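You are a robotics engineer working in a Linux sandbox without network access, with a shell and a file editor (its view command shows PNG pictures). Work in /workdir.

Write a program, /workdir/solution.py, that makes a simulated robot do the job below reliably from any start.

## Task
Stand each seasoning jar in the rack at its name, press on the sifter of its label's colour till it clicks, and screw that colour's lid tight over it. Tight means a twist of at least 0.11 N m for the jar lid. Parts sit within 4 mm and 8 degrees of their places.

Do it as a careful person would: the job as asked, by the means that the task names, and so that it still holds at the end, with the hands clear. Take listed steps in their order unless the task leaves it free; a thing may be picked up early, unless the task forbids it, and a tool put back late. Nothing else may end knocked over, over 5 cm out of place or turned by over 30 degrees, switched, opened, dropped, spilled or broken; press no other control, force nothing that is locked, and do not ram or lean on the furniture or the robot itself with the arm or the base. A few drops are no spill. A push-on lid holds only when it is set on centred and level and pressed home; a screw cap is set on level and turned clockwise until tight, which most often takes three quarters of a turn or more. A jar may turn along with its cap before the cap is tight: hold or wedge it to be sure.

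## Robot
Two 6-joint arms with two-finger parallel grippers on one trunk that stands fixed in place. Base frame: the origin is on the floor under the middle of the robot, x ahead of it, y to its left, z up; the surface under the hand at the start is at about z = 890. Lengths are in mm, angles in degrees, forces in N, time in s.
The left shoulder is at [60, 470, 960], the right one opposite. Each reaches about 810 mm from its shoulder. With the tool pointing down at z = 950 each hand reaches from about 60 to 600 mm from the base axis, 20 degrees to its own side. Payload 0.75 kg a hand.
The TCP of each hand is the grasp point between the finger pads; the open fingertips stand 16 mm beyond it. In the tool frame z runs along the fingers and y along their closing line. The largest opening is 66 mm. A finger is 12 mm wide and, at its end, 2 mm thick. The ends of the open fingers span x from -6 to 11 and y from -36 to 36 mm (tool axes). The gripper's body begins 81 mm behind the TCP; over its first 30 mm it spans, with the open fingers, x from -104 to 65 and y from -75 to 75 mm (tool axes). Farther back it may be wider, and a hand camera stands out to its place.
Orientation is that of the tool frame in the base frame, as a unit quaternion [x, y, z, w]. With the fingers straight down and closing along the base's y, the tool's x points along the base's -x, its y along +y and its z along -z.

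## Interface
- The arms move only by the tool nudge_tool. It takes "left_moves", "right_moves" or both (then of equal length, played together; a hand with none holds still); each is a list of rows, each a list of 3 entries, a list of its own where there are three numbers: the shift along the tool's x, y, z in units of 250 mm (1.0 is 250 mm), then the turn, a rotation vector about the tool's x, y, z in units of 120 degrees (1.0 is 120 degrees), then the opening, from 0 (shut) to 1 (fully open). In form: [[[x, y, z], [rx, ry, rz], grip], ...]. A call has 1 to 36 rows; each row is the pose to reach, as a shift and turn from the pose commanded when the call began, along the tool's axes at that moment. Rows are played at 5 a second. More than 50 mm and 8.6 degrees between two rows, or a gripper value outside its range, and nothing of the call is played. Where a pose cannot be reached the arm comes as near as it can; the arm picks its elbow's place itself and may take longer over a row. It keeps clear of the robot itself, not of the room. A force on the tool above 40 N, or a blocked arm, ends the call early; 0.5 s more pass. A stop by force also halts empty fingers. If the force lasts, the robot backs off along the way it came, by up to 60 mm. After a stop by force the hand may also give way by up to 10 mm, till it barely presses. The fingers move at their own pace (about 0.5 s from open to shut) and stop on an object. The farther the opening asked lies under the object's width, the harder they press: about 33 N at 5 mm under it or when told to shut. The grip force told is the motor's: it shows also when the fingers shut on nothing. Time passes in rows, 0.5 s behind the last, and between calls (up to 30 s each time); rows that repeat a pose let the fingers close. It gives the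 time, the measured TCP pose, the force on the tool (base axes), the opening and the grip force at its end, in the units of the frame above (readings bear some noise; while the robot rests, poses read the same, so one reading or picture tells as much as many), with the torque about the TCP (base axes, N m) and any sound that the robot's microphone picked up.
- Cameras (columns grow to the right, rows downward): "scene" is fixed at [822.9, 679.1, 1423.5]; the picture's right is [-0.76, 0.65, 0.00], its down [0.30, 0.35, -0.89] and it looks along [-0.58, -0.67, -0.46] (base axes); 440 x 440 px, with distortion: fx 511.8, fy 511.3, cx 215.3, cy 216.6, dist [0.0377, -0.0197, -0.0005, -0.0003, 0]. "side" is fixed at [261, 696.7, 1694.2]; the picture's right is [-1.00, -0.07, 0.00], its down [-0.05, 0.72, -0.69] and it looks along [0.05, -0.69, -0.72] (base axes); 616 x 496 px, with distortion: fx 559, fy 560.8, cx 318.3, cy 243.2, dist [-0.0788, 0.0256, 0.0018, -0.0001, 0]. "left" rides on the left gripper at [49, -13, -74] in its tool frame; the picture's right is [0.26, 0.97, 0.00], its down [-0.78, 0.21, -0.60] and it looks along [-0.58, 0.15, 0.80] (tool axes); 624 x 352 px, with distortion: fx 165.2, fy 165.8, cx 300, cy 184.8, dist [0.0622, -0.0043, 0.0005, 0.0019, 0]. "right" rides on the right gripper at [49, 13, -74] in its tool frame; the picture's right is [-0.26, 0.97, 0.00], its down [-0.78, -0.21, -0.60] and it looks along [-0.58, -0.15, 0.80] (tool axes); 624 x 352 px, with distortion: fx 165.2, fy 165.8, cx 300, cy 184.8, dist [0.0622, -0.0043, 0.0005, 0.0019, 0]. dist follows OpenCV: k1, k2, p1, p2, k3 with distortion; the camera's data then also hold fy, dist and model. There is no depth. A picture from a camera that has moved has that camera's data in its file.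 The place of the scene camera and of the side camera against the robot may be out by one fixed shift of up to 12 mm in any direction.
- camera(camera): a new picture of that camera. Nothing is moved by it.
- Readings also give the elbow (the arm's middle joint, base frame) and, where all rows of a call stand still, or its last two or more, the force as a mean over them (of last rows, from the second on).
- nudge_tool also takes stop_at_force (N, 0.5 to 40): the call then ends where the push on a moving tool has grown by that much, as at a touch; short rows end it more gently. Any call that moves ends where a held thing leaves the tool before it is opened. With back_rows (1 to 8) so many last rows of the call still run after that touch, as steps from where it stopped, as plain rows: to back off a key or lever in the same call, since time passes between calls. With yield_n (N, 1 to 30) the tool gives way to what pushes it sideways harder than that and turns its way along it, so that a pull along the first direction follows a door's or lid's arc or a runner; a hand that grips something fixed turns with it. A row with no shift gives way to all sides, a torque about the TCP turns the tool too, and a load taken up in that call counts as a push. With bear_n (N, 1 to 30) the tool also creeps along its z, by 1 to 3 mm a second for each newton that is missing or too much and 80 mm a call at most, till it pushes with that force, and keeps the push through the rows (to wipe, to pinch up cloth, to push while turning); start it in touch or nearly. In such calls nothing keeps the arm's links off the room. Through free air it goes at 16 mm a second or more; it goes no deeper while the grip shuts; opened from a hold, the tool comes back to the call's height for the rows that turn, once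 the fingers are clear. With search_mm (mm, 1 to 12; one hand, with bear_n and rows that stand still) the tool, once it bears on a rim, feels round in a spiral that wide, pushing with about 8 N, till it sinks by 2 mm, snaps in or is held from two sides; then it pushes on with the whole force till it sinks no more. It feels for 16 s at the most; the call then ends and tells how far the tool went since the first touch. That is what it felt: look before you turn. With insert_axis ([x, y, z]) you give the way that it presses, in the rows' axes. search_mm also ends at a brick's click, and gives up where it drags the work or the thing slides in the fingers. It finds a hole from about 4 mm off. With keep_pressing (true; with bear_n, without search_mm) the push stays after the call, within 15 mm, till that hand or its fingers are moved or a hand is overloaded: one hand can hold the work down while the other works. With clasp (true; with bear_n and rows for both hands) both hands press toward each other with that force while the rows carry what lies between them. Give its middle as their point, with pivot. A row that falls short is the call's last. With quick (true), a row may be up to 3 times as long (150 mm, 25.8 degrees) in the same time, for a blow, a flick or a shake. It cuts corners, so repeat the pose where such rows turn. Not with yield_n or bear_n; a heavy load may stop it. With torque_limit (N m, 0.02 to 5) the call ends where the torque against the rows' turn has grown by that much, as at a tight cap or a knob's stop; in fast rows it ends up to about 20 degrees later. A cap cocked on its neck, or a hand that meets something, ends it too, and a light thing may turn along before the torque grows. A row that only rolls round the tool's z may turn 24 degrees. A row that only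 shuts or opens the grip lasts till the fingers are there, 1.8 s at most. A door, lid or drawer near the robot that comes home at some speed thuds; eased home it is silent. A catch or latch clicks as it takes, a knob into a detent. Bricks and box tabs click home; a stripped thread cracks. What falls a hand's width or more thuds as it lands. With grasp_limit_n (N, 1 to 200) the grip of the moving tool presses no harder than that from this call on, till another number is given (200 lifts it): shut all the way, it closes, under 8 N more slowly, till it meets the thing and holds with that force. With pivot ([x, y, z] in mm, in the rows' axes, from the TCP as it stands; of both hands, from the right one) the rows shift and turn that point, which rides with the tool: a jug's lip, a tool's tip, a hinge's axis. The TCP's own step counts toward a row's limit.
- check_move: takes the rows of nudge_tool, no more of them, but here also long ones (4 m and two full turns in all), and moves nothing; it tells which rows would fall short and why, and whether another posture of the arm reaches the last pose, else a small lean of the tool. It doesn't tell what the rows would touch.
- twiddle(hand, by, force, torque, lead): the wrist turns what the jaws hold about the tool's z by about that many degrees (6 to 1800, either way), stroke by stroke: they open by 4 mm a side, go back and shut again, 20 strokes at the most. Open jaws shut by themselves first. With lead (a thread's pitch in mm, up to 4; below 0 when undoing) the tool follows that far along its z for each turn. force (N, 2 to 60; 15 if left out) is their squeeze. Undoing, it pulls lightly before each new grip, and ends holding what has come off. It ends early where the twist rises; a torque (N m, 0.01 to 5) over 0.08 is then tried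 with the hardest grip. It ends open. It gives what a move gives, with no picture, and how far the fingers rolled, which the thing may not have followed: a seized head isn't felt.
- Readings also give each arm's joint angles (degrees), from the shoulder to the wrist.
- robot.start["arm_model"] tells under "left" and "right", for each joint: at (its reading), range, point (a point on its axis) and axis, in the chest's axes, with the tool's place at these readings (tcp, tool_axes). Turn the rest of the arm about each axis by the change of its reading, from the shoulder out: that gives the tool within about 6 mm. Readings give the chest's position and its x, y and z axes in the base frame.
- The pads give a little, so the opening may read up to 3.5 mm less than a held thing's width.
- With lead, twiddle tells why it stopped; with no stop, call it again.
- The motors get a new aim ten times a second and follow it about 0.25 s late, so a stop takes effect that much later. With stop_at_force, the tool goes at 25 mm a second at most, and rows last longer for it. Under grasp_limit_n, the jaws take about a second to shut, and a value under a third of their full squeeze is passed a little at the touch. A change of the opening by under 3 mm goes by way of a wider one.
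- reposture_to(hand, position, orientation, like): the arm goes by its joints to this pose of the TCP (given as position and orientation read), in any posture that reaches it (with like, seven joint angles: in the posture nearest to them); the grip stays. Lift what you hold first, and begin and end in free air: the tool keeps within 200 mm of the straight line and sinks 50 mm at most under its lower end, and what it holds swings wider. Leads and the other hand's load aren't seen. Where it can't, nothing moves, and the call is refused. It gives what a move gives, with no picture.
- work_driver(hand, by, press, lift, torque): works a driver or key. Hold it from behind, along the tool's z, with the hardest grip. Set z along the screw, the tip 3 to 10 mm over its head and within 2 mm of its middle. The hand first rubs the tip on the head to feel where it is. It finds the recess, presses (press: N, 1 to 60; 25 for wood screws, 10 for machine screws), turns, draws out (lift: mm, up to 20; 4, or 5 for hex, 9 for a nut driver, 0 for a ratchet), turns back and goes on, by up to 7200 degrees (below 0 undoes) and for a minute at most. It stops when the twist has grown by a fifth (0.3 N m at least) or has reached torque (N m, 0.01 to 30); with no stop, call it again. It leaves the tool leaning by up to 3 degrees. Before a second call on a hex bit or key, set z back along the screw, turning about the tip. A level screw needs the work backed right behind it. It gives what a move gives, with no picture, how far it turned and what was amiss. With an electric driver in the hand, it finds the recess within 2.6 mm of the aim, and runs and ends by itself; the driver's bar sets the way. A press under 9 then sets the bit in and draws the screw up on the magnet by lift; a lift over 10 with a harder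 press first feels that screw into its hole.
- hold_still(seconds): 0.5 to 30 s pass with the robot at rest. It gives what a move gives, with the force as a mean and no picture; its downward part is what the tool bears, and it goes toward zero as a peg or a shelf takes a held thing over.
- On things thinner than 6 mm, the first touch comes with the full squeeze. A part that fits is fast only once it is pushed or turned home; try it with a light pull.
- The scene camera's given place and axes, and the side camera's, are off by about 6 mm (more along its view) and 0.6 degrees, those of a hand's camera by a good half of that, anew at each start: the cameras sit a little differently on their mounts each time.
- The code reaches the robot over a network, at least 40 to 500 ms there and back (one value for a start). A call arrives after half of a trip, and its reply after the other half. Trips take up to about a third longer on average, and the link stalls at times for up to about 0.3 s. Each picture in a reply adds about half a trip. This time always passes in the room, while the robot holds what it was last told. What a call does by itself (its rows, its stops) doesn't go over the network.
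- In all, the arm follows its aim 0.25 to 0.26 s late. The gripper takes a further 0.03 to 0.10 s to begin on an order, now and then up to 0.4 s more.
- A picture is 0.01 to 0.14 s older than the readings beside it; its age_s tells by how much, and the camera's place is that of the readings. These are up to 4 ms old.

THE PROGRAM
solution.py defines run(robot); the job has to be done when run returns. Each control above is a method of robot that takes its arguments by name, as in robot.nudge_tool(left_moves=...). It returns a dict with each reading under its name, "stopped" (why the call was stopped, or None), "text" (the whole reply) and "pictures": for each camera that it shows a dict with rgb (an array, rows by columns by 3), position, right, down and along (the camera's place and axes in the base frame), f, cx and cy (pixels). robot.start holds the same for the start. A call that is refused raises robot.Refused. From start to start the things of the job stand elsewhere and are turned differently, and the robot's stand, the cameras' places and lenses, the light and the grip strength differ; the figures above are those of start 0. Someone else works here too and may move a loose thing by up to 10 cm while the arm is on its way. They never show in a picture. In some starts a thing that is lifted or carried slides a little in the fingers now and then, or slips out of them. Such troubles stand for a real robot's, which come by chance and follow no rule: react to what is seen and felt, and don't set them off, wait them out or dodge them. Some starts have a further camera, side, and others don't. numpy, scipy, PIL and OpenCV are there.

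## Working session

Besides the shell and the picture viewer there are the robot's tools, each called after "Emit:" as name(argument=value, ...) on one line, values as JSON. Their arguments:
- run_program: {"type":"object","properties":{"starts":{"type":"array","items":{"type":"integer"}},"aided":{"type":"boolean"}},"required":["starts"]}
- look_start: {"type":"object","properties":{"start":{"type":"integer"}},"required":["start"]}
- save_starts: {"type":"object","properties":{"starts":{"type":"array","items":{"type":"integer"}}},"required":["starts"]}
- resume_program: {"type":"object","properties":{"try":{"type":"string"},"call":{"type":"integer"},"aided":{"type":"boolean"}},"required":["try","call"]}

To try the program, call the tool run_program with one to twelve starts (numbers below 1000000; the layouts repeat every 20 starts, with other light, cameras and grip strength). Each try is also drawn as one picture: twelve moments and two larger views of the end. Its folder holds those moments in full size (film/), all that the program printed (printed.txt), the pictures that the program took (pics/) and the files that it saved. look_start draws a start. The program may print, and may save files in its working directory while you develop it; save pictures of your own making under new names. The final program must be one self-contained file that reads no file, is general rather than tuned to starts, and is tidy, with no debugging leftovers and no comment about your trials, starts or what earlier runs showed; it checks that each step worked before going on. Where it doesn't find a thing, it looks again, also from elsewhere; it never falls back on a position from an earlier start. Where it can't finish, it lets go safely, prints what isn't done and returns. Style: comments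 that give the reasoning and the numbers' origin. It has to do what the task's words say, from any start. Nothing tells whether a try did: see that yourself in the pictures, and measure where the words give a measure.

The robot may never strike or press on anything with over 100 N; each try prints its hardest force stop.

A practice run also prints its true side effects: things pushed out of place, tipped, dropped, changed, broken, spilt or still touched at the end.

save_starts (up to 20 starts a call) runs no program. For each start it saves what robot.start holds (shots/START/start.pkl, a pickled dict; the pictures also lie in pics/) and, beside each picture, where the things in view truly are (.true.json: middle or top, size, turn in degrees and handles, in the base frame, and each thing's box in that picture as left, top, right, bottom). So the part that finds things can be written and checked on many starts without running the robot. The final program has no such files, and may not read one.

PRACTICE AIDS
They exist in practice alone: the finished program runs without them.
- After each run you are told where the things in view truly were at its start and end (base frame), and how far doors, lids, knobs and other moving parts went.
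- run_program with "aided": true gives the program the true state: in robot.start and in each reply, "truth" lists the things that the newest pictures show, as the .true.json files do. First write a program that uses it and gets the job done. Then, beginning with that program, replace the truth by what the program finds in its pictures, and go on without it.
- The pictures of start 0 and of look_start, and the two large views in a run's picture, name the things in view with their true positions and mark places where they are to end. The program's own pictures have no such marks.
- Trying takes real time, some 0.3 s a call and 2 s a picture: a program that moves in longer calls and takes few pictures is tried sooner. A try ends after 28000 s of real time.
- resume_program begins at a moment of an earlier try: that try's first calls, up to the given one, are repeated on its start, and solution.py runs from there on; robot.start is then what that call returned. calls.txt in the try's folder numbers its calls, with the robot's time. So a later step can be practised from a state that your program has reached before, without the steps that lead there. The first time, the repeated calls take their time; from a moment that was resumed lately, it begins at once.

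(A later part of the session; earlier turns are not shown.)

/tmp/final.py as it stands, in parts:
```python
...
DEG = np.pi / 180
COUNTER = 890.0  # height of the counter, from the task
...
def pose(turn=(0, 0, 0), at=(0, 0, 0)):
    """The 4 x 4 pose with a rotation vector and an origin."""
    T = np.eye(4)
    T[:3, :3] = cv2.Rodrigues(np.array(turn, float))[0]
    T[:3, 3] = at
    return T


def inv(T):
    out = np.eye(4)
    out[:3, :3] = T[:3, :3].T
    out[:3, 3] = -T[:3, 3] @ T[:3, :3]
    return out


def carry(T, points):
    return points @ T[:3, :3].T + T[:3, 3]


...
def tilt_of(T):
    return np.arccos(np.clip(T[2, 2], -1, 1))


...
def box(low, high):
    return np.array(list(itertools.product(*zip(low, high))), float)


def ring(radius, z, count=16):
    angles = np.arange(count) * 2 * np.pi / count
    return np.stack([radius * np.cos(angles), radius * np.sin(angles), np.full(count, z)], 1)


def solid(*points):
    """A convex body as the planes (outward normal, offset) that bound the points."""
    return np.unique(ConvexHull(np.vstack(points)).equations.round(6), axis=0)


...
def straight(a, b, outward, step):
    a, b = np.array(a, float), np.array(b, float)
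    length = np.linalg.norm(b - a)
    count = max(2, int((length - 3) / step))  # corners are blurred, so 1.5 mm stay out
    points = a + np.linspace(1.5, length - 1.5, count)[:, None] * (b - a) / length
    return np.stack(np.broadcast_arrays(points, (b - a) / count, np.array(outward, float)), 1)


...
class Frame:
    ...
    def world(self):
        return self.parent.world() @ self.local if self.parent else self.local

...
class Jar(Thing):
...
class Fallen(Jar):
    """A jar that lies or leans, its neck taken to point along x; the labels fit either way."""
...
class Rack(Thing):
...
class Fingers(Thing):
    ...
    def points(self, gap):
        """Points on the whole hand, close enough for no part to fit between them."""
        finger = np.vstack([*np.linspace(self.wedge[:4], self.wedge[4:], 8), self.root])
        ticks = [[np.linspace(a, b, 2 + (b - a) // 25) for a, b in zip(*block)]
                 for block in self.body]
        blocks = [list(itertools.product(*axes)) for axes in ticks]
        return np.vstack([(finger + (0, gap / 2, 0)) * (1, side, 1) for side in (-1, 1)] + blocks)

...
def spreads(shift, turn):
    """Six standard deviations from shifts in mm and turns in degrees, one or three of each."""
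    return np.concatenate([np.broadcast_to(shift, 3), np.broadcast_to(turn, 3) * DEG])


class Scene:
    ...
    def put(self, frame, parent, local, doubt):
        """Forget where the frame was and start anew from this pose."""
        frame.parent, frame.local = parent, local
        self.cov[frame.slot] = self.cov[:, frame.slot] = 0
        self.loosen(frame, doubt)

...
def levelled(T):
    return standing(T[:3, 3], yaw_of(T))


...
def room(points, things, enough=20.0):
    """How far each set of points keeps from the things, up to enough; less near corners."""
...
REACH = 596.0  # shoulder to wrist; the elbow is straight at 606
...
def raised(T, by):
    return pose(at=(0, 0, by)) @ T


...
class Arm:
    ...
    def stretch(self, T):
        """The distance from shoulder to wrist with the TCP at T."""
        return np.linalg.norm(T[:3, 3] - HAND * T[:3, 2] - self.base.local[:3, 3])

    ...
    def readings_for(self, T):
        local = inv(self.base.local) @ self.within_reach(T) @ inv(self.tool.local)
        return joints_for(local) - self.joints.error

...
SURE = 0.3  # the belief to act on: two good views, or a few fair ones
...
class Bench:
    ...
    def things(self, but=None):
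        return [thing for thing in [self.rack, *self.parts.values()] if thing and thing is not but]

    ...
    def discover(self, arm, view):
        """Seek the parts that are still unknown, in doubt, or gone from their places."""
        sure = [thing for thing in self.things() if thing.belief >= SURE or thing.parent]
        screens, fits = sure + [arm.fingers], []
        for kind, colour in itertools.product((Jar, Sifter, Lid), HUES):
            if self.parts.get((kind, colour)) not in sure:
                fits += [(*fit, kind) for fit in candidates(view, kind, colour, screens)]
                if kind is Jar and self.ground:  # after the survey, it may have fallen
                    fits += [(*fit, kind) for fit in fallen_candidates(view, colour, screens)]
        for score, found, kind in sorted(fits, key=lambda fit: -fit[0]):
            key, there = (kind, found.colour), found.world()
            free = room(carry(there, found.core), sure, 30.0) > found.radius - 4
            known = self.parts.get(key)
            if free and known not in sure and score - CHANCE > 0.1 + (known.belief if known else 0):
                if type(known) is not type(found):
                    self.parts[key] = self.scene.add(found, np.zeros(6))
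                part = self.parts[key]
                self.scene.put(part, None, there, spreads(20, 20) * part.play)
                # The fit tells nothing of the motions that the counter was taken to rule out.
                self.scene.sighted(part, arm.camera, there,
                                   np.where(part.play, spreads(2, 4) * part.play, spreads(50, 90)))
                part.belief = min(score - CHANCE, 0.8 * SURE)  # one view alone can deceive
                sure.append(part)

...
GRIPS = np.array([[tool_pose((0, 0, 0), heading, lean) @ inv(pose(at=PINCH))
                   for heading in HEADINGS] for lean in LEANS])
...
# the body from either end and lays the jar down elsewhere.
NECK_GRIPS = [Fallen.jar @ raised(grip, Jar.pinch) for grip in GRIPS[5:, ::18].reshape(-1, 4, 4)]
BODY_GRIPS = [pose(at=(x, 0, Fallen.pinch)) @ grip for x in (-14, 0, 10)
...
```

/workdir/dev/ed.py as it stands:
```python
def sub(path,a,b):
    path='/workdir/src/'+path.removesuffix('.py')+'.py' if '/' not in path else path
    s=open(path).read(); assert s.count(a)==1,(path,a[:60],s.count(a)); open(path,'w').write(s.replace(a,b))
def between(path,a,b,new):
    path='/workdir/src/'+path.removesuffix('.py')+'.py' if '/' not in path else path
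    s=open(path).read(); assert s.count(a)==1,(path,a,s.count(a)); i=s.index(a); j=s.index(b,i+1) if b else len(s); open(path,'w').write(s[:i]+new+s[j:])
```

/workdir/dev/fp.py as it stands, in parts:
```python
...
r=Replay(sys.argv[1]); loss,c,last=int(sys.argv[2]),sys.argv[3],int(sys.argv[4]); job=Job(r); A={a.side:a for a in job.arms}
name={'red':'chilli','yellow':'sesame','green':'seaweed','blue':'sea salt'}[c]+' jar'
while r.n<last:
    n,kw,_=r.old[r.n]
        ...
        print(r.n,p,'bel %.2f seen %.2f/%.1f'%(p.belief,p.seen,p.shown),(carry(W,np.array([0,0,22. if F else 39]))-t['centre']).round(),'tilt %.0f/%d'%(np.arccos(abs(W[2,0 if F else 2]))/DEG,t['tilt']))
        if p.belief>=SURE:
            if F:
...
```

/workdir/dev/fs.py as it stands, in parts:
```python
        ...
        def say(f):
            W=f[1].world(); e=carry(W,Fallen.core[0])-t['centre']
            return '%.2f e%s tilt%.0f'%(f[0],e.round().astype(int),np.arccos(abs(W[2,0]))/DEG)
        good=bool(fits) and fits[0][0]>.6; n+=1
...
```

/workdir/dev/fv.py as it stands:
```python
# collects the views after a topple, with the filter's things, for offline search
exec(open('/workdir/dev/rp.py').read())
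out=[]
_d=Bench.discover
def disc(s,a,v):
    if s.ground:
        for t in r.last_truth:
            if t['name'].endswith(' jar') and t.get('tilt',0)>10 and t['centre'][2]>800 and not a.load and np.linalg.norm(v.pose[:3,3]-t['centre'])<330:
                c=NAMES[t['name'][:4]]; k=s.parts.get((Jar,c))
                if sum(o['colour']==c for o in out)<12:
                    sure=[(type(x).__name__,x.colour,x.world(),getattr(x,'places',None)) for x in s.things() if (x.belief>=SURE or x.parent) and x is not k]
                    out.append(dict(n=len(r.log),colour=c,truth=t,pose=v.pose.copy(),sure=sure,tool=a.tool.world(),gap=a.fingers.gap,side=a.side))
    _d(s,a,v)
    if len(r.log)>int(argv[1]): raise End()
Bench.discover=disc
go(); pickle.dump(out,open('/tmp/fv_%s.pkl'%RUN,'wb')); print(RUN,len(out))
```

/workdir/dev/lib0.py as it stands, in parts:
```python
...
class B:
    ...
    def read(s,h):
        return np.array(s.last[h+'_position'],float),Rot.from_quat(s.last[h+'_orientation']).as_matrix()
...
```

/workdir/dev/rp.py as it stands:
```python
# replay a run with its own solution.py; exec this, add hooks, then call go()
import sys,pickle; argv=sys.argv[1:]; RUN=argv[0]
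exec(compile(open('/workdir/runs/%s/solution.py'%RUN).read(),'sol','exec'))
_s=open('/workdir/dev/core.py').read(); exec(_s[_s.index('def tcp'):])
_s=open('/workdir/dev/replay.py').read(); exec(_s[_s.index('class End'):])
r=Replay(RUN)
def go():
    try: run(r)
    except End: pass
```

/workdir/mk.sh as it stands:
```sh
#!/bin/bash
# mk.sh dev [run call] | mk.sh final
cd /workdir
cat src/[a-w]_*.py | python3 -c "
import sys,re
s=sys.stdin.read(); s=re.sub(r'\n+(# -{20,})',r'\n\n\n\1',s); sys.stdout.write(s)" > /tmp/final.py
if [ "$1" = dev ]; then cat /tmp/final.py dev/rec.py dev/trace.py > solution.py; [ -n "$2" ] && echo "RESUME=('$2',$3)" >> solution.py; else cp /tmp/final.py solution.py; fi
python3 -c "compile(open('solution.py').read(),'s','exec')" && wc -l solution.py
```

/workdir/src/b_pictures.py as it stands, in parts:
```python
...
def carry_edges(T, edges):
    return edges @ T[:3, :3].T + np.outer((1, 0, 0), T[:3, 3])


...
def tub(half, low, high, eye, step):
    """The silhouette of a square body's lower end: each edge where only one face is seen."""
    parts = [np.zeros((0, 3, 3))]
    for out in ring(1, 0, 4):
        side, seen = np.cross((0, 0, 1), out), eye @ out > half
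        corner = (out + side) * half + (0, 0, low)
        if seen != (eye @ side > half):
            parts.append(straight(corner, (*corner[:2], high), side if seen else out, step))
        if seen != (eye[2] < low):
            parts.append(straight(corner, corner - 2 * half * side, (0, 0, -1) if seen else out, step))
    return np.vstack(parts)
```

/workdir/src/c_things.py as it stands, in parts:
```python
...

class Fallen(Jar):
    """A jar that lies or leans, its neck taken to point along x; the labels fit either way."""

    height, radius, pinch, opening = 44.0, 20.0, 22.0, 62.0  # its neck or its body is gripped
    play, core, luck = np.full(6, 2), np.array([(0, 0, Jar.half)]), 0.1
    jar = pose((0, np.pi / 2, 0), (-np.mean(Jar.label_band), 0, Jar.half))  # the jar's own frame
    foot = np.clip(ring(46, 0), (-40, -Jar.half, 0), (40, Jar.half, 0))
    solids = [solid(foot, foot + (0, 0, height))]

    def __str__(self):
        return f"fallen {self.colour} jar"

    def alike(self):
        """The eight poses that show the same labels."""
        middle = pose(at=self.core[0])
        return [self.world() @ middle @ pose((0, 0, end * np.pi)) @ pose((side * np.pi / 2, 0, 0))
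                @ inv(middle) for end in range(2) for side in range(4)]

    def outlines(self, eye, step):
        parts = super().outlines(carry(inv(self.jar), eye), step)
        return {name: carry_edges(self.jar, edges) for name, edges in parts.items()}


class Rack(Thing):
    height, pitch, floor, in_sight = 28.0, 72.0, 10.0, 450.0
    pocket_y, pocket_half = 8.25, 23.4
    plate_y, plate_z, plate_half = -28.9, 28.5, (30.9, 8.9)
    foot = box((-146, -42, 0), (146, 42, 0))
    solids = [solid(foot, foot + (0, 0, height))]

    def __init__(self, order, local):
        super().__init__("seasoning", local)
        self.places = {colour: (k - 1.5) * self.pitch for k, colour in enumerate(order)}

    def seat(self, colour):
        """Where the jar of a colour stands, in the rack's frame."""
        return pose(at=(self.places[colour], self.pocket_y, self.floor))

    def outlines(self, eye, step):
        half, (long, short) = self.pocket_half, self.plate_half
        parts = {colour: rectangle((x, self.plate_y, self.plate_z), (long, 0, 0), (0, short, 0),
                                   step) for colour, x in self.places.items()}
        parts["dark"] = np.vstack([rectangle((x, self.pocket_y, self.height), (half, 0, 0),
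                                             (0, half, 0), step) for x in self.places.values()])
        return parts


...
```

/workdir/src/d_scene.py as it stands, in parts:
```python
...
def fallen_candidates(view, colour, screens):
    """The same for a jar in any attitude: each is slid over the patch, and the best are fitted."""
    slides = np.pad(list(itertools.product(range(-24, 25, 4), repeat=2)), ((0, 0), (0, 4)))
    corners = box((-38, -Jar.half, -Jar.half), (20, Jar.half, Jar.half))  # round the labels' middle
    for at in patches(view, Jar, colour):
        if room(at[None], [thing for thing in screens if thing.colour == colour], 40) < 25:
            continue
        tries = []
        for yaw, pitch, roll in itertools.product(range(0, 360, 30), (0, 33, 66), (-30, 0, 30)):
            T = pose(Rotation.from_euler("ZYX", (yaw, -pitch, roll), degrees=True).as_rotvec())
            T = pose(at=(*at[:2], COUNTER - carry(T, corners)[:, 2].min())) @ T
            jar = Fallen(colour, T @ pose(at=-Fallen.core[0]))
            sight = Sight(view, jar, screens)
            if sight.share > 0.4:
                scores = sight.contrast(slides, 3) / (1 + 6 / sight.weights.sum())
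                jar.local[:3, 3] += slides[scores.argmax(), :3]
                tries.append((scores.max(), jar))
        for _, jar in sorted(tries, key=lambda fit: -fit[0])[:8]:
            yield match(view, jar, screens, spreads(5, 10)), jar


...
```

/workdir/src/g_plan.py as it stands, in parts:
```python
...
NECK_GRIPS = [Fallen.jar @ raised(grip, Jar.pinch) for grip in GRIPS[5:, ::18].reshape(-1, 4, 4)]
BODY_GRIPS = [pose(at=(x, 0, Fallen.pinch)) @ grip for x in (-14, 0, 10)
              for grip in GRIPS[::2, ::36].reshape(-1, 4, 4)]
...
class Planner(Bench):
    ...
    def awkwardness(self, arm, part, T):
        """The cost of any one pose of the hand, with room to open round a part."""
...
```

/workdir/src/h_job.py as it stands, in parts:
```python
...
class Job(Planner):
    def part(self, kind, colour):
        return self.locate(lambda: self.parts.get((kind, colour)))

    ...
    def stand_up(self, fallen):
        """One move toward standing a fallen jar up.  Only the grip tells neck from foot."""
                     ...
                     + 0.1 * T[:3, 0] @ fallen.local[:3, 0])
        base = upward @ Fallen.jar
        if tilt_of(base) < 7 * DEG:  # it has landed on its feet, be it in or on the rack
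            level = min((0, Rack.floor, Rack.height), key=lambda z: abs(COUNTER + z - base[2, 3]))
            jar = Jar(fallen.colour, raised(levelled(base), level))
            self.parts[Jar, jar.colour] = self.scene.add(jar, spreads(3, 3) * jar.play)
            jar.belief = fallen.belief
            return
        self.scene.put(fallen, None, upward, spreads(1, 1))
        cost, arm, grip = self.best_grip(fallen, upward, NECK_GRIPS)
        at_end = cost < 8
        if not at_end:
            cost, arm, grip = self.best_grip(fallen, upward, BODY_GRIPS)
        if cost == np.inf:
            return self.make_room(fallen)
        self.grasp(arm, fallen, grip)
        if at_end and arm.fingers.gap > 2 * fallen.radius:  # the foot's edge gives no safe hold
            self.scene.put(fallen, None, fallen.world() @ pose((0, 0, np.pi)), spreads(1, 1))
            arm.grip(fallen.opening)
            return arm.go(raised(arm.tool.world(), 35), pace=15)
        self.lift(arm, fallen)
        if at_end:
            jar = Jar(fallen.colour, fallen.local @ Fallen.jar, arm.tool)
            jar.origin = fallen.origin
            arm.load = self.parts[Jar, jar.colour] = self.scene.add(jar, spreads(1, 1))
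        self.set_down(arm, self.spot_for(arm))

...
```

```bash
cd /workdir; export OMP_NUM_THREADS=1 OPENBLAS_NUM_THREADS=1; python3 - <<'E'
exec(open('dev/ed.py').read())
between('c_things','class Fallen(Jar):','class Rack(','''class Fallen(Jar):
    """A jar that lies or leans, its neck pointing along x."""

    height, radius, pinch, opening = 44.0, 20.0, 22.0, 62.0  # its neck or its body is gripped
    play, core, luck = np.full(6, 2), np.array([(0, 0, Jar.half)]), 0.1
    jar = pose((0, np.pi / 2, 0), (-np.mean(Jar.label_band), 0, Jar.half))  # the jar's own frame
    foot = np.clip(ring(46, 0), (-40, -Jar.half, 0), (40, Jar.half, 0))
    solids = [solid(foot, foot + (0, 0, height))]
    # The labels fit either way round, so the spice below them is needed to tell the foot.  These
    # are the maps in which it shows; salt shows in none.
    spices = {"red": "red label", "yellow": "yellow label", "green": "dark"}
    spice_half, spice_low = 18.5, 5.5

    def __str__(self):
        return f"fallen {self.colour} jar"

    def rolled(self):
        """Its pose with each of the four sides taken as the upper one."""
        middle = pose(at=self.core[0])
        return [self.world() @ middle @ pose((side * np.pi / 2, 0, 0)) @ inv(middle)
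                for side in range(4)]

    def outlines(self, eye, step):
        eye = carry(inv(self.jar), eye)
        parts = super().outlines(eye, step)
        if self.colour in self.spices:
            name = self.spices[self.colour]
            spice = tub(self.spice_half, self.spice_low, self.label_band[0], eye, step)
            parts[name] = np.vstack([spice, parts.get(name, spice[:0])])
        return {name: carry_edges(self.jar, edges) for name, edges in parts.items()}


''')
sub('d_scene','''        for yaw, pitch, roll in itertools.product(range(0, 360, 30), (0, 33, 66), (-30, 0, 30)):''',
'''        for yaw, pitch, roll in itertools.product(range(0, 360, 30), (-33, 0, 33, 66), (-30, 0, 30)):''')
sub('d_scene','''    corners = box((-38, -Jar.half, -Jar.half), (20, Jar.half, Jar.half))  # round the labels' middle''',
'''    corners = box((-38, -Jar.half, -Jar.half), (20, Jar.half, Jar.half))  # from the labels' middle''')
E
for r in 021_start157:150 022_start157:200 022_start152:160 021_start158:140; do timeout 280 python3 dev/fv.py ${r%:*} ${r#*:} 2>&1 | tail -1 & [ $(jobs -r | wc -l) -ge 2 ] && wait -n; done; wait; sed -i 's/    _d(s,a,v)/    _d(s,a,v)/' dev/fv.py; ls /tmp/fv_*
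```

```text
022_start157 12
022_start152 17
021_start158 7
021_start157 12
/tmp/fv_017_start128.pkl
/tmp/fv_019_start145.pkl
/tmp/fv_019_start146.pkl
/tmp/fv_019_start147.pkl
/tmp/fv_019_start148.pkl
/tmp/fv_019_start149.pkl
/tmp/fv_019_start150.pkl
/tmp/fv_021_start157.pkl
/tmp/fv_021_start158.pkl
/tmp/fv_022_start152.pkl
/tmp/fv_022_start157.pkl
```

```bash
cd /workdir; export OMP_NUM_THREADS=1 OPENBLAS_NUM_THREADS=1; sed -i 's/<16 and/<11 and/' dev/fs.py; sed -i "s/tilt%.0f'%(f\[0\],e.round().astype(int),np.arccos(abs(W\[2,0\]))\/DEG)/tilt%.0f y%.0f'%(f[0],e.round().astype(int),np.arccos(abs(W[2,0]))\/DEG,yaw_of(W)\/DEG)/" dev/fs.py; (timeout 570 python3 dev/fs.py 0 > /tmp/n0.txt &); timeout 570 python3 dev/fs.py 1 > /tmp/n1.txt; sleep 30; cat /tmp/n0.txt /tmp/n1.txt | cut -c1-110 | grep -v '^1[0-9][0-9] [0-9]* b'
```

```text
128 54 r t 90 d266 1.8s OK  0.75 e[-3  8  0] tilt89 y67 | 0.75 e[-5  8  3] tilt89 y67
128 56 r t 90 d291 0.6s OK  0.64 e[-4  7  1] tilt89 y68 | 0.59 e[-7  3  3] tilt84 y-115
128 58 r t 90 d233 2.7s OK  0.74 e[-4  9  5] tilt89 y69 | 0.73 e[-4  8  4] tilt89 y68
128 74 r t 90 d273 0.7s OK  0.65 e[-2  7  0] tilt88 y66 | 0.65 e[-3  6  1] tilt89 y67
128 94 r t 90 d265 1.2s OK  0.75 e[-1  7 -1] tilt88 y66 | 0.75 e[-3  7  2] tilt89 y67
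128 96 r t 90 d289 0.7s OK  0.69 e[-3  6  2] tilt89 y66 | 0.58 e[-17  -4  17] tilt66 y-122
128 98 r t 90 d230 2.7s OK  0.72 e[-3  8  3] tilt89 y68 | 0.72 e[-3  7  3] tilt90 y68
146 197 y t 56 d261 1.9s OK  0.82 e[-7  4  6] tilt54 y-76 | 0.81 e[-4  3  2] tilt57 y-75
146 199 y t 56 d247 3.1s OK  0.83 e[-3  1  1] tilt56 y-76 | 0.83 e[-4  1  2] tilt56 y-76
146 201 y t 56 d259 1.3s OK  0.79 e[-5  5  7] tilt55 y-76 | 0.79 e[1 4 3] tilt57 y-73
146 203 y t 56 d298 3.0s OK  0.79 e[ 1  5 -5] tilt57 y-75 | 0.79 e[ 0  4 -4] tilt57 y-75
146 205 y t 56 d250 5.2s OK  0.80 e[-2  2 -2] tilt57 y-74 | 0.80 e[-3  1  1] tilt56 y-75
146 209 y t 56 d320 1.5s WRONG 0.68 e[-22   2   8] tilt38 y-128 | 0.60 e[  35 -212  -20] tilt82 y161
146 211 y t 56 d324 1.7s OK  0.78 e[-4  1  2] tilt56 y-75 | 0.78 e[-10   2   6] tilt55 y-76
146 213 y t 56 d292 2.3s OK  0.71 e[-5  4  4] tilt60 y-71 | 0.70 e[-8  6  9] tilt57 y-72
146 215 y t 56 d250 3.2s OK  0.81 e[-3  0  0] tilt56 y-75 | 0.81 e[-3  1  1] tilt56 y-75
146 217 y t 56 d233 2.7s OK  0.83 e[-4  1  3] tilt56 y-75 | 0.83 e[-4  1  2] tilt56 y-76
146 219 y t 56 d236 3.5s OK  0.82 e[-3  0  1] tilt57 y-76 | 0.82 e[-4  0  3] tilt56 y-76
148 51 r t 38 d239 1.3s OK  0.70 e[-5  7 -1] tilt37 y-60 | 0.55 e[-7 13 -5] tilt52 y-2
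148 53 r t 38 d269 1.1s --  0.58 e[-15  -1   9] tilt54 y-115 | 0.57 e[-9  9 -4] tilt55 y37
148 55 r t 38 d201 1.3s WRONG 0.66 e[-3  4  9] tilt23 y-59 | 0.60 e[-5  8 -5] tilt68 y-61
148 59 r t 38 d313 1.7s --  0.57 e[ -3   8 -11] tilt58 y27 | 0.55 e[-11   8  -5] tilt56 y37
148 65 r t 38 d309 1.3s --  0.52 e[-13  -1  -1] tilt55 y-89 | 0.42 e[-15   2  -4] tilt44 y-94
148 75 r t 38 d304 1.3s WRONG 0.61 e[12 10 -1] tilt33 y-51 | 0.61 e[10  9  0] tilt32 y-56
148 77 r t 38 d240 0.7s OK  0.61 e[-5  7  2] tilt42 y-53 | 0.57 e[  2   2 -21] tilt60 y-67
148 97 r t 38 d305 1.3s --  0.44 e[-11  10   1] tilt58 y-146 | 0.43 e[-7  1 -6] tilt52 y-84
148 105 r t 38 d290 1.1s --  0.56 e[-3  0 -8] tilt56 y-89 | 0.55 e[  1   4 -10] tilt54 y1
148 206 y t 90 d280 2.3s OK  0.78 e[-7  6  2] tilt89 y35 | 0.78 e[-7  7  0] tilt89 y38
148 208 y t 90 d280 0.6s OK  0.78 e[-5  4  1] tilt89 y33 | 0.78 e[-8  6  3] tilt89 y41
148 210 y t 90 d262 1.9s WRONG 0.83 e[-8  7  3] tilt88 y37 | 0.83 e[-7  7  1] tilt88 y38
148 214 y t 90 d187 0.9s OK  0.83 e[-7  5  2] tilt89 y39 | 0.66 e[-16  -4  15] tilt54 y-131
148 217 y t 90 d138 3.0s OK  0.84 e[-6  5  1] tilt90 y38 | 0.83 e[-6  5  1] tilt90 y38
148 229 y t 90 d280 1.3s OK  0.79 e[-2  2  1] tilt89 y37 | 0.61 e[ 3  1 -6] tilt85 y-147
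148 229 g t 90 d229 0.9s OK  0.81 e[1 4 1] tilt88 y178 | 0.76 e[  8   3 -10] tilt80 y178
148 231 y t 90 d311 1.1s OK  0.78 e[-7 -1  8] tilt85 y41 | 0.76 e[-2  3  1] tilt89 y38
148 231 g t 90 d229 3.8s OK  0.80 e[0 2 1] tilt89 y177 | 0.80 e[0 2 0] tilt89 y177
148 233 y t 90 d239 4.3s OK  0.84 e[-2  3 -1] tilt89 y38 | 0.84 e[-3  4  1] tilt89 y38
148 233 g t 90 d243 4.0s OK  0.79 e[0 4 1] tilt90 y177 | 0.79 e[1 3 0] tilt89 y178
148 235 g t 90 d317 3.1s OK  0.78 e[0 3 0] tilt90 y177 | 0.78 e[0 3 0] tilt89 y177
148 237 y t 90 d239 1.6s OK  0.72 e[-1  4  0] tilt90 y39 | 0.72 e[ 1  3 -1] tilt90 y37
148 237 g t 90 d152 0.9s OK  0.72 e[0 3 1] tilt90 y177 | 0.62 e[ 3  3 -3] tilt88 y-3
148 240 y t 90 d199 2.1s WRONG 0.69 e[-38 -15  12] tilt57 y-168 | 0.69 e[-59 -25  27] tilt57 y-167
148 240 g t 90 d102 1.0s OK  0.73 e[ 1  4 -1] tilt89 y178 | 0.55 e[ 2  3 -1] tilt89 y-5
148 253 y t 90 d194 0.8s OK  0.80 e[-5  1  3] tilt90 y36 | 0.75 e[-2  4  0] tilt90 y40
148 253 g t 90 d131 3.6s OK  0.71 e[-1  4  0] tilt90 y-148 | 0.71 e[-1  4  1] tilt90 y-148
148 255 y t 90 d165 0.8s OK  0.83 e[-3  3  1] tilt89 y39 | 0.72 e[-4  2  2] tilt58 y36
148 255 g t 90 d145 2.8s OK  0.84 e[1 4 4] tilt87 y-149 | 0.84 e[1 4 4] tilt87 y-149
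148 258 g t 90 d109 3.7s OK  0.77 e[1 5 2] tilt88 y-149 | 0.77 e[1 5 2] tilt88 y-149
158 126 g t 90 d270 3.0s OK  0.70 e[-6  0  4] tilt88 y-23 | 0.70 e[-5  0  2] tilt87 y-23
158 128 g t 90 d244 2.0s OK  0.72 e[-2  4 -3] tilt87 y-20 | 0.64 e[-7 -5  5] tilt87 y-25
158 130 g t 90 d276 4.4s OK  0.73 e[ 0  2 -3] tilt89 y-19 | 0.73 e[ 0  2 -2] tilt90 y-18
158 136 g t 90 d241 1.6s OK  0.72 e[-1  2  0] tilt89 y-22 | 0.70 e[-2  3  2] tilt90 y-22
158 138 g t 90 d225 5.3s OK  0.76 e[-3  3 -1] tilt88 y-19 | 0.76 e[-3  3  0] tilt88 y-19
158 140 g t 90 d239 2.4s OK  0.71 e[-2  2  1] tilt89 y-22 | 0.71 e[-3  3  2] tilt89 y-23
158 142 g t 90 d225 4.7s OK  0.75 e[-2  2  3] tilt90 y-21 | 0.75 e[-3  3  0] tilt88 y-20
157 70 r t 90 d227 2.3s OK  0.74 e[ 2 -1  3] tilt90 y-175 | 0.65 e[112  -7  18] tilt65 y-163
157 72 r t 90 d256 2.2s OK  0.74 e[ 3 -2  2] tilt89 y-176 | 0.61 e[ 30 151  27] tilt24 y-112
157 74 r t 90 d254 2.0s OK  0.75 e[ 4 -1 -1] tilt90 y-174 | 0.74 e[-13  -2  16] tilt83 y-173
157 80 r t 90 d251 1.9s OK  0.68 e[ 1 -1  2] tilt89 y-177 | 0.65 e[ 1  7 22] tilt55 y157
157 82 r t 90 d253 2.1s OK  0.74 e[ 4 -1  1] tilt88 y-177 | 0.64 e[ 30 156  23] tilt19 y-94
157 84 r t 90 d158 2.6s OK  0.72 e[ 1 -1  4] tilt89 y-175 | 0.70 e[12 -5 20] tilt31 y-123
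157 88 r t 90 d125 2.9s OK  0.84 e[ 2 -1  2] tilt89 y-175 | 0.84 e[ 1 -1  3] tilt89 y-175
157 95 r t 90 d275 1.7s WRONG 0.65 e[ 9  6 -8] tilt87 y-165 | 0.64 e[ 0 -7 21] tilt62 y-156
157 97 r t 90 d251 1.9s OK  0.75 e[4 0 0] tilt88 y-161 | 0.74 e[ 3 -1  3] tilt88 y-161
157 99 r t 90 d251 1.7s OK  0.69 e[1 2 3] tilt89 y-161 | 0.57 e[-16   4  28] tilt20 y135
157 101 r t 90 d251 2.1s OK  0.68 e[3 1 0] tilt90 y-161 | 0.65 e[  8 157  19] tilt21 y-60
157 103 r t 90 d141 3.2s WRONG 0.75 e[11  7 19] tilt30 y154 | 0.74 e[2 1 3] tilt88 y-161
64 78
145 181 g t 90 d232 2.3s OK  0.76 e[ 1 -2  1] tilt86 y-126 | 0.76 e[ 1 -3 -1] tilt86 y-126
145 183 g t 90 d223 2.2s OK  0.81 e[ 1 -2 -1] tilt87 y-127 | 0.81 e[ 2 -1 -4] tilt86 y-127
145 185 g t 90 d254 1.5s OK  0.61 e[ 1 -1  2] tilt89 y-128 | 0.60 e[ 1 -3  0] tilt89 y-127
145 187 g t 90 d283 1.4s OK  0.75 e[ 2 -2 -3] tilt87 y-127 | 0.75 e[ 2 -2 -2] tilt88 y-127
145 189 g t 90 d157 1.6s OK  0.82 e[ 0 -4  1] tilt90 y-127 | 0.82 e[ 0 -5  2] tilt89 y-127
145 192 g t 90 d103 0.9s OK  0.84 e[ 0 -4  1] tilt90 y-127 | 0.67 e[ 9  2 13] tilt51 y-112
145 205 g t 90 d129 0.8s OK  0.78 e[ 1 -4  0] tilt89 y-89 | 0.63 e[-6 -6  2] tilt89 y-82
145 207 g t 90 d152 0.8s OK  0.83 e[-1 -3  2] tilt88 y-88 | 0.58 e[-1  6 18] tilt19 y20
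145 210 g t 90 d113 0.9s OK  0.68 e[ 1 -4  1] tilt89 y-87 | 0.60 e[ 0 -1 16] tilt53 y64
145 225 g t 90 d140 2.7s OK  0.74 e[-2 -2  1] tilt89 y-89 | 0.74 e[-2 -2  1] tilt89 y-89
145 229 g t 90 d137 4.1s OK  0.75 e[-2 -4  2] tilt90 y-88 | 0.75 e[-2 -4  2] tilt90 y-88
145 233 g t 90 d113 6.9s OK  0.66 e[-2 -5  2] tilt89 y-88 | 0.66 e[-2 -5  2] tilt89 y-88
147 141 g t 90 d279 2.2s OK  0.67 e[1 7 2] tilt89 y-92 | 0.66 e[1 7 2] tilt89 y-92
147 143 g t 90 d250 5.6s OK  0.76 e[-2  6  0] tilt88 y-92 | 0.76 e[ 1  5 -1] tilt89 y-91
147 145 g t 90 d285 2.4s OK  0.79 e[ 1  3 -2] tilt89 y-95 | 0.79 e[ 3  2 -3] tilt89 y-89
147 147 g t 90 d292 1.7s OK  0.76 e[1 6 2] tilt89 y-91 | 0.75 e[2 5 0] tilt89 y-90
147 151 g t 90 d210 4.0s OK  0.81 e[2 5 1] tilt89 y-92 | 0.79 e[2 6 1] tilt89 y-92
147 153 g t 90 d292 0.5s --  0.57 e[ 6  3 -6] tilt87 y-87 | 0.44 e[-4 24 17] tilt18 y160
147 168 g t 90 d306 1.9s WRONG 0.62 e[  8  23 -11] tilt80 y72 | 0.61 e[ 6 25 -8] tilt88 y78
147 181 g t 90 d274 2.8s OK  0.67 e[1 6 2] tilt89 y-92 | 0.67 e[1 6 1] tilt89 y-91
149 147 g t 90 d230 3.3s OK  0.80 e[-6 -1  3] tilt90 y119 | 0.79 e[-6 -1  3] tilt90 y119
149 149 g t 90 d252 1.6s OK  0.83 e[-5 -1  1] tilt89 y119 | 0.83 e[-6 -2  2] tilt90 y119
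149 151 g t 90 d217 0.8s OK  0.80 e[-4 -1  0] tilt88 y119 | 0.75 e[-6 -1  2] tilt89 y-62
149 153 g t 90 d317 3.0s OK  0.81 e[-5 -2  1] tilt88 y118 | 0.81 e[-5 -2  1] tilt88 y118
149 156 g t 90 d137 0.9s OK  0.83 e[-5 -2  0] tilt88 y120 | 0.63 e[ 0 -6 19] tilt39 y105
149 159 g t 90 d106 1.8s OK  0.84 e[-5 -2  0] tilt90 y119 | 0.84 e[-5 -2  0] tilt90 y119
157 117 y t 90 d273 2.4s OK  0.75 e[-4 -1 -1] tilt90 y-86 | 0.75 e[-4 -1 -1] tilt90 y-86
157 119 y t 90 d246 2.2s OK  0.73 e[-6  1  1] tilt88 y-83 | 0.73 e[-6  1  1] tilt88 y-84
157 121 y t 90 d281 2.7s OK  0.75 e[-5  3  4] tilt89 y-82 | 0.68 e[-7 -3 -1] tilt89 y-92
157 123 y t 90 d267 3.5s OK  0.81 e[-6 -1  4] tilt89 y-85 | 0.81 e[-4  1  0] tilt88 y-84
157 125 y t 90 d249 3.8s OK  0.83 e[-4  1  1] tilt90 y-85 | 0.83 e[-5  1  1] tilt90 y-85
157 127 y t 90 d246 3.1s OK  0.67 e[-4  0 -1] tilt89 y-85 | 0.66 e[-3  0 -2] tilt90 y-84
157 129 y t 90 d248 2.2s OK  0.69 e[-4  2  2] tilt89 y-85 | 0.69 e[-4  2  2] tilt89 y-85
157 133 y t 90 d251 2.7s OK  0.83 e[-4  1  0] tilt89 y-84 | 0.82 e[-5  1  2] tilt90 y-85
157 135 y t 90 d250 2.1s OK  0.69 e[-4  1  0] tilt90 y-84 | 0.69 e[-3  0 -1] tilt89 y-84
157 137 y t 90 d244 1.5s OK  0.78 e[-4  1  0] tilt90 y-85 | 0.70 e[-4  9  9] tilt56 y-87
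152 143 g t 63 d266 4.1s WRONG 0.81 e[-5 23  3] tilt64 y-41 | 0.81 e[-6 23  3] tilt64 y-41
152 145 g t 63 d244 2.5s WRONG 0.82 e[-5 22  2] tilt65 y-40 | 0.82 e[-6 21  4] tilt64 y-41
152 147 g t 63 d264 2.0s WRONG 0.79 e[-4 24  3] tilt65 y-41 | 0.78 e[-4 23  2] tilt65 y-42
152 151 g t 63 d232 1.3s WRONG 0.81 e[-4 25  2] tilt68 y-43 | 0.80 e[-1 26  6] tilt61 y-41
152 153 g t 63 d224 3.8s WRONG 0.81 e[-3 23 -1] tilt65 y-39 | 0.81 e[-3 23 -1] tilt65 y-39
152 155 g t 63 d232 1.4s WRONG 0.81 e[-3 25  6] tilt65 y-43 | 0.81 e[-3 25  4] tilt66 y-43
152 157 g t 63 d225 1.5s WRONG 0.81 e[-2 25 -5] tilt66 y-37 | 0.81 e[-4 21  1] tilt64 y-40
152 159 g t 63 d232 1.4s WRONG 0.81 e[-3 26  7] tilt63 y-41 | 0.80 e[-4 24  3] tilt67 y-43
152 161 g t 63 d225 1.5s WRONG 0.80 e[-5 19  4] tilt63 y-42 | 0.80 e[-5 19  5] tilt63 y-42
54 73
```

```bash
cd /workdir; export OMP_NUM_THREADS=1 OPENBLAS_NUM_THREADS=1; python3 - <<'E'
exec(open('dev/ed.py').read())
between('h_job','    def stand_up(','''        base = upward''','''    def stand_up(self, fallen):
        """One move toward standing a fallen jar up."""
        upward = max(fallen.rolled(), key=lambda T: T[2, 2])
''')
E
cat > dev/fq.py <<'E'
exec(open('/workdir/dev/fp.py').read().split("        if p.belief>=SURE:")[0].replace('while r.n<last','while r.n<last'))
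p=job.parts[Jar,c]; print('ground',max(x for x,_ in job.ground))
for T in p.rolled():
  for nm,G in (('neck',NECK_GRIPS),('body',BODY_GRIPS)):
    for a in job.arms:
        for g in G:
            P=T@g
            if P[2,2]>-np.cos(56*DEG) or a.stretch(raised(P,25))>REACH: continue
            pts=carry(P,a.fingers.points(p.opening))
            print(nm,a.side[0],'up %.2f'%T[2,2],'lean %.0f'%(180-tilt_of(P)/DEG),(a.readings_for(P)[3:]/DEG).round(),'xmax %.0f'%pts[:,0].max(),'room',[(str(t),round(float(room(pts,[t])))) for t in job.things(p) if room(pts,[t])<8],'z %.0f'%(pts[:,2].min()-COUNTER),'cost %.1f'%job.awkwardness(a,p,P))
E
timeout 500 python3 dev/fq.py 022_start152 140 green 153
```

```text
143 fallen green jar bel 0.24 seen 0.81/1.0 [-8. 20.  3.] tilt 63/63
145 fallen green jar bel 0.48 seen 0.80/0.8 [-8. 19.  3.] tilt 64/63
147 fallen green jar bel 0.72 seen 0.78/0.9 [-5. 20. -0.] tilt 65/63
149 fallen green jar bel 0.87 seen 0.69/0.7 [-5. 20. -0.] tilt 65/63
151 fallen green jar bel 1.00 seen 0.79/0.9 [-5. 20. -0.] tilt 65/63
153 fallen green jar bel 1.00 seen 0.80/0.9 [-4. 20. -0.] tilt 65/63
ground 552.8260870862464
body l up 0.81 lean 35 [-43.  62.  46.] xmax 589 room [('blue jar', -4), ('yellow jar', -6), ('red jar', -10)] z 16 cost inf
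body l up 0.81 lean 35 [ -43.   62. -133.] xmax 559 room [('blue jar', -6), ('yellow jar', 7), ('red jar', -8)] z 18 cost inf
body l up 0.81 lean 43 [-55.  54.  57.] xmax 574 room [('blue jar', -7), ('yellow jar', -9), ('red jar', -1)] z 16 cost inf
body l up 0.81 lean 29 [ -34.   72. -141.] xmax 573 room [('blue jar', -2), ('red jar', -9)] z 18 cost inf
body l up 0.81 lean 52 [-70.  48.  72.] xmax 556 room [('blue jar', -9), ('yellow jar', -10), ('red jar', -2)] z 15 cost inf
body l up 0.81 lean 24 [ -27.   83. -146.] xmax 587 room [('blue jar', 2), ('red jar', -4)] z 18 cost inf
body l up 0.81 lean 23 [ -22.   95. -150.] xmax 604 room [('blue jar', 5), ('red jar', -2)] z 18 cost inf
body l up 0.81 lean 26 [ -17.  109. -153.] xmax 623 room [('blue jar', 6), ('red jar', -7)] z 17 cost inf
body l up 0.81 lean 35 [-42.  64.  44.] xmax 598 room [('blue jar', 6), ('yellow jar', 0), ('red jar', -4)] z 22 cost inf
body l up 0.81 lean 35 [ -43.   63. -135.] xmax 568 room [('blue jar', 5), ('red jar', -8)] z 24 cost inf
body l up 0.81 lean 43 [-54.  55.  55.] xmax 583 room [('blue jar', 1), ('yellow jar', -7), ('red jar', -7)] z 22 cost inf
body l up 0.81 lean 29 [ -34.   74. -143.] xmax 583 room [('red jar', -3)] z 24 cost inf
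body l up 0.81 lean 52 [-69.  48.  69.] xmax 566 room [('blue jar', -5), ('yellow jar', -16), ('red jar', -4)] z 21 cost inf
body l up 0.81 lean 24 [ -27.   85. -148.] xmax 597 room [('red jar', -2)] z 24 cost inf
body l up 0.81 lean 23 [ -22.   99. -152.] xmax 614 room [('red jar', -7)] z 24 cost inf
body l up 0.81 lean 35 [-42.  65.  43.] xmax 605 room [('yellow jar', 4), ('red jar', -3)] z 26 cost inf
body l up 0.81 lean 35 [ -42.   64. -136.] xmax 575 room [('red jar', -4)] z 28 cost inf
body l up 0.81 lean 43 [-53.  55.  53.] xmax 590 room [('blue jar', 6), ('yellow jar', -8), ('red jar', -5)] z 26 cost inf
body l up 0.81 lean 29 [ -34.   75. -144.] xmax 590 room [('red jar', -2)] z 28 cost inf
body l up 0.81 lean 52 [-68.  49.  67.] xmax 573 room [('blue jar', 2), ('yellow jar', -14), ('red jar', -8)] z 26 cost inf
body l up 0.81 lean 24 [ -27.   87. -149.] xmax 604 room [('red jar', -7)] z 29 cost inf
body l up 0.81 lean 23 [ -22.  101. -153.] xmax 621 room [('red jar', -7)] z 28 cost inf
body l up 0.39 lean 55 [ 41. 108. 138.] xmax 542 room [('seasoning rack', -14), ('yellow sifter', 6)] z 6 cost inf
body l up 0.39 lean 55 [ 39. 121. 144.] xmax 558 room [('seasoning rack', -13)] z 6 cost inf
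body l up 0.39 lean 55 [ 42. 111. 141.] xmax 552 room [('seasoning rack', -11)] z 12 cost inf
body l up 0.39 lean 55 [ 44. 113. 144.] xmax 559 room [('seasoning rack', -9)] z 16 cost inf
```

```bash
cd /workdir; export OMP_NUM_THREADS=1 OPENBLAS_NUM_THREADS=1; python3 - <<'E'
exec(open('dev/ed.py').read())
sub('h_job','''        self.scene.put(fallen, None, upward, spreads(1, 1))
''','''        # A picture is least sure of distance; where the jar lies flat, the counter settles that.
        flat = tilt_of(upward) < 7 * DEG and abs(upward[2, 3] - COUNTER) < 7
        upward, fallen.play = (levelled(upward), Jar.play) if flat else (upward, Fallen.play)
        self.scene.put(fallen, None, upward, spreads(1, 1) * fallen.play)
''')
sub('h_job','''            self.scene.put(fallen, None, fallen.world() @ pose((0, 0, np.pi)), spreads(1, 1))
''','''            fallen.local = fallen.local @ pose((0, 0, np.pi))
''')
sub('f_bench','''                part = self.parts[key]
''','''                part = self.parts[key]
                part.play = found.play
''')
sub('g_plan','''NECK_GRIPS = [Fallen.jar @ raised(grip, Jar.pinch) for grip in GRIPS[5:, ::18].reshape(-1, 4, 4)]''',
'''NECK_GRIPS = [Fallen.jar @ raised(grip, Jar.pinch - 2)  # deeper, or the squeeze drives it out
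              for grip in GRIPS[5:, ::18].reshape(-1, 4, 4)]''')
sub('d_scene','''        for yaw, pitch, roll in itertools.product(range(0, 360, 30), (-33, 0, 33, 66), (-30, 0, 30)):
            T = pose(Rotation.from_euler("ZYX", (yaw, -pitch, roll), degrees=True).as_rotvec())''',
'''        for angles in itertools.product(range(0, 360, 30), (33, 0, -33, -66), (-30, 0, 30)):
            T = pose(Rotation.from_euler("ZYX", angles, degrees=True).as_rotvec())''')
sub('b_pictures','''            parts.append(straight(corner, corner - 2 * half * side, (0, 0, -1) if seen else out, step))''',
'''            far_end = corner - 2 * half * side
            parts.append(straight(corner, far_end, (0, 0, -1) if seen else out, step))''')
E
sed -n '/def stand_up/,/def make_room/p' src/h_job.py; ./mk.sh dev; awk 'length>100' /tmp/final.py; rm -rf /tmp/src_023; cp -r src /tmp/src_023
```

```text
    def stand_up(self, fallen):
        """One move toward standing a fallen jar up."""
        upward = max(fallen.rolled(), key=lambda T: T[2, 2])
        base = upward @ Fallen.jar
        if tilt_of(base) < 7 * DEG:  # it has landed on its feet, be it in or on the rack
            level = min((0, Rack.floor, Rack.height), key=lambda z: abs(COUNTER + z - base[2, 3]))
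            jar = Jar(fallen.colour, raised(levelled(base), level))
            self.parts[Jar, jar.colour] = self.scene.add(jar, spreads(3, 3) * jar.play)
            jar.belief = fallen.belief
            return
        # A picture is least sure of distance; where the jar lies flat, the counter settles that.
        flat = tilt_of(upward) < 7 * DEG and abs(upward[2, 3] - COUNTER) < 7
        upward, fallen.play = (levelled(upward), Jar.play) if flat else (upward, Fallen.play)
        self.scene.put(fallen, None, upward, spreads(1, 1) * fallen.play)
        cost, arm, grip = self.best_grip(fallen, upward, NECK_GRIPS)
        at_end = cost < 8
        if not at_end:
            cost, arm, grip = self.best_grip(fallen, upward, BODY_GRIPS)
        if cost == np.inf:
            return self.make_room(fallen)
        self.grasp(arm, fallen, grip)
        if at_end and arm.fingers.gap > 2 * fallen.radius:  # the foot's edge gives no safe hold
            fallen.local = fallen.local @ pose((0, 0, np.pi))
            arm.grip(fallen.opening)
            return arm.go(raised(arm.tool.world(), 35), pace=15)
        self.lift(arm, fallen)
        if at_end:
            jar = Jar(fallen.colour, fallen.local @ Fallen.jar, arm.tool)
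            jar.origin = fallen.origin
            arm.load = self.parts[Jar, jar.colour] = self.scene.add(jar, spreads(1, 1))
        self.set_down(arm, self.spot_for(arm))

    def make_room(self, fallen):
1823 solution.py
```

```bash
cd /workdir; ./mk.sh final; grep -n -i -E "truth|debug|open\(|pickle|start [0-9]|trial|earlier" solution.py; python3 -m pyflakes solution.py 2>&1 | head; cp solution.py /tmp/final_023.py
```

```text
1747 solution.py
542:        """For each trial motion, the share of the outline that parts inside from outside."""
693:    trial = Scene()
694:    trial.update(view, Frame(None, view.pose), [trial.add(thing, 0.4 * doubt)], screens)
python3.13: No module named pyflakes
```

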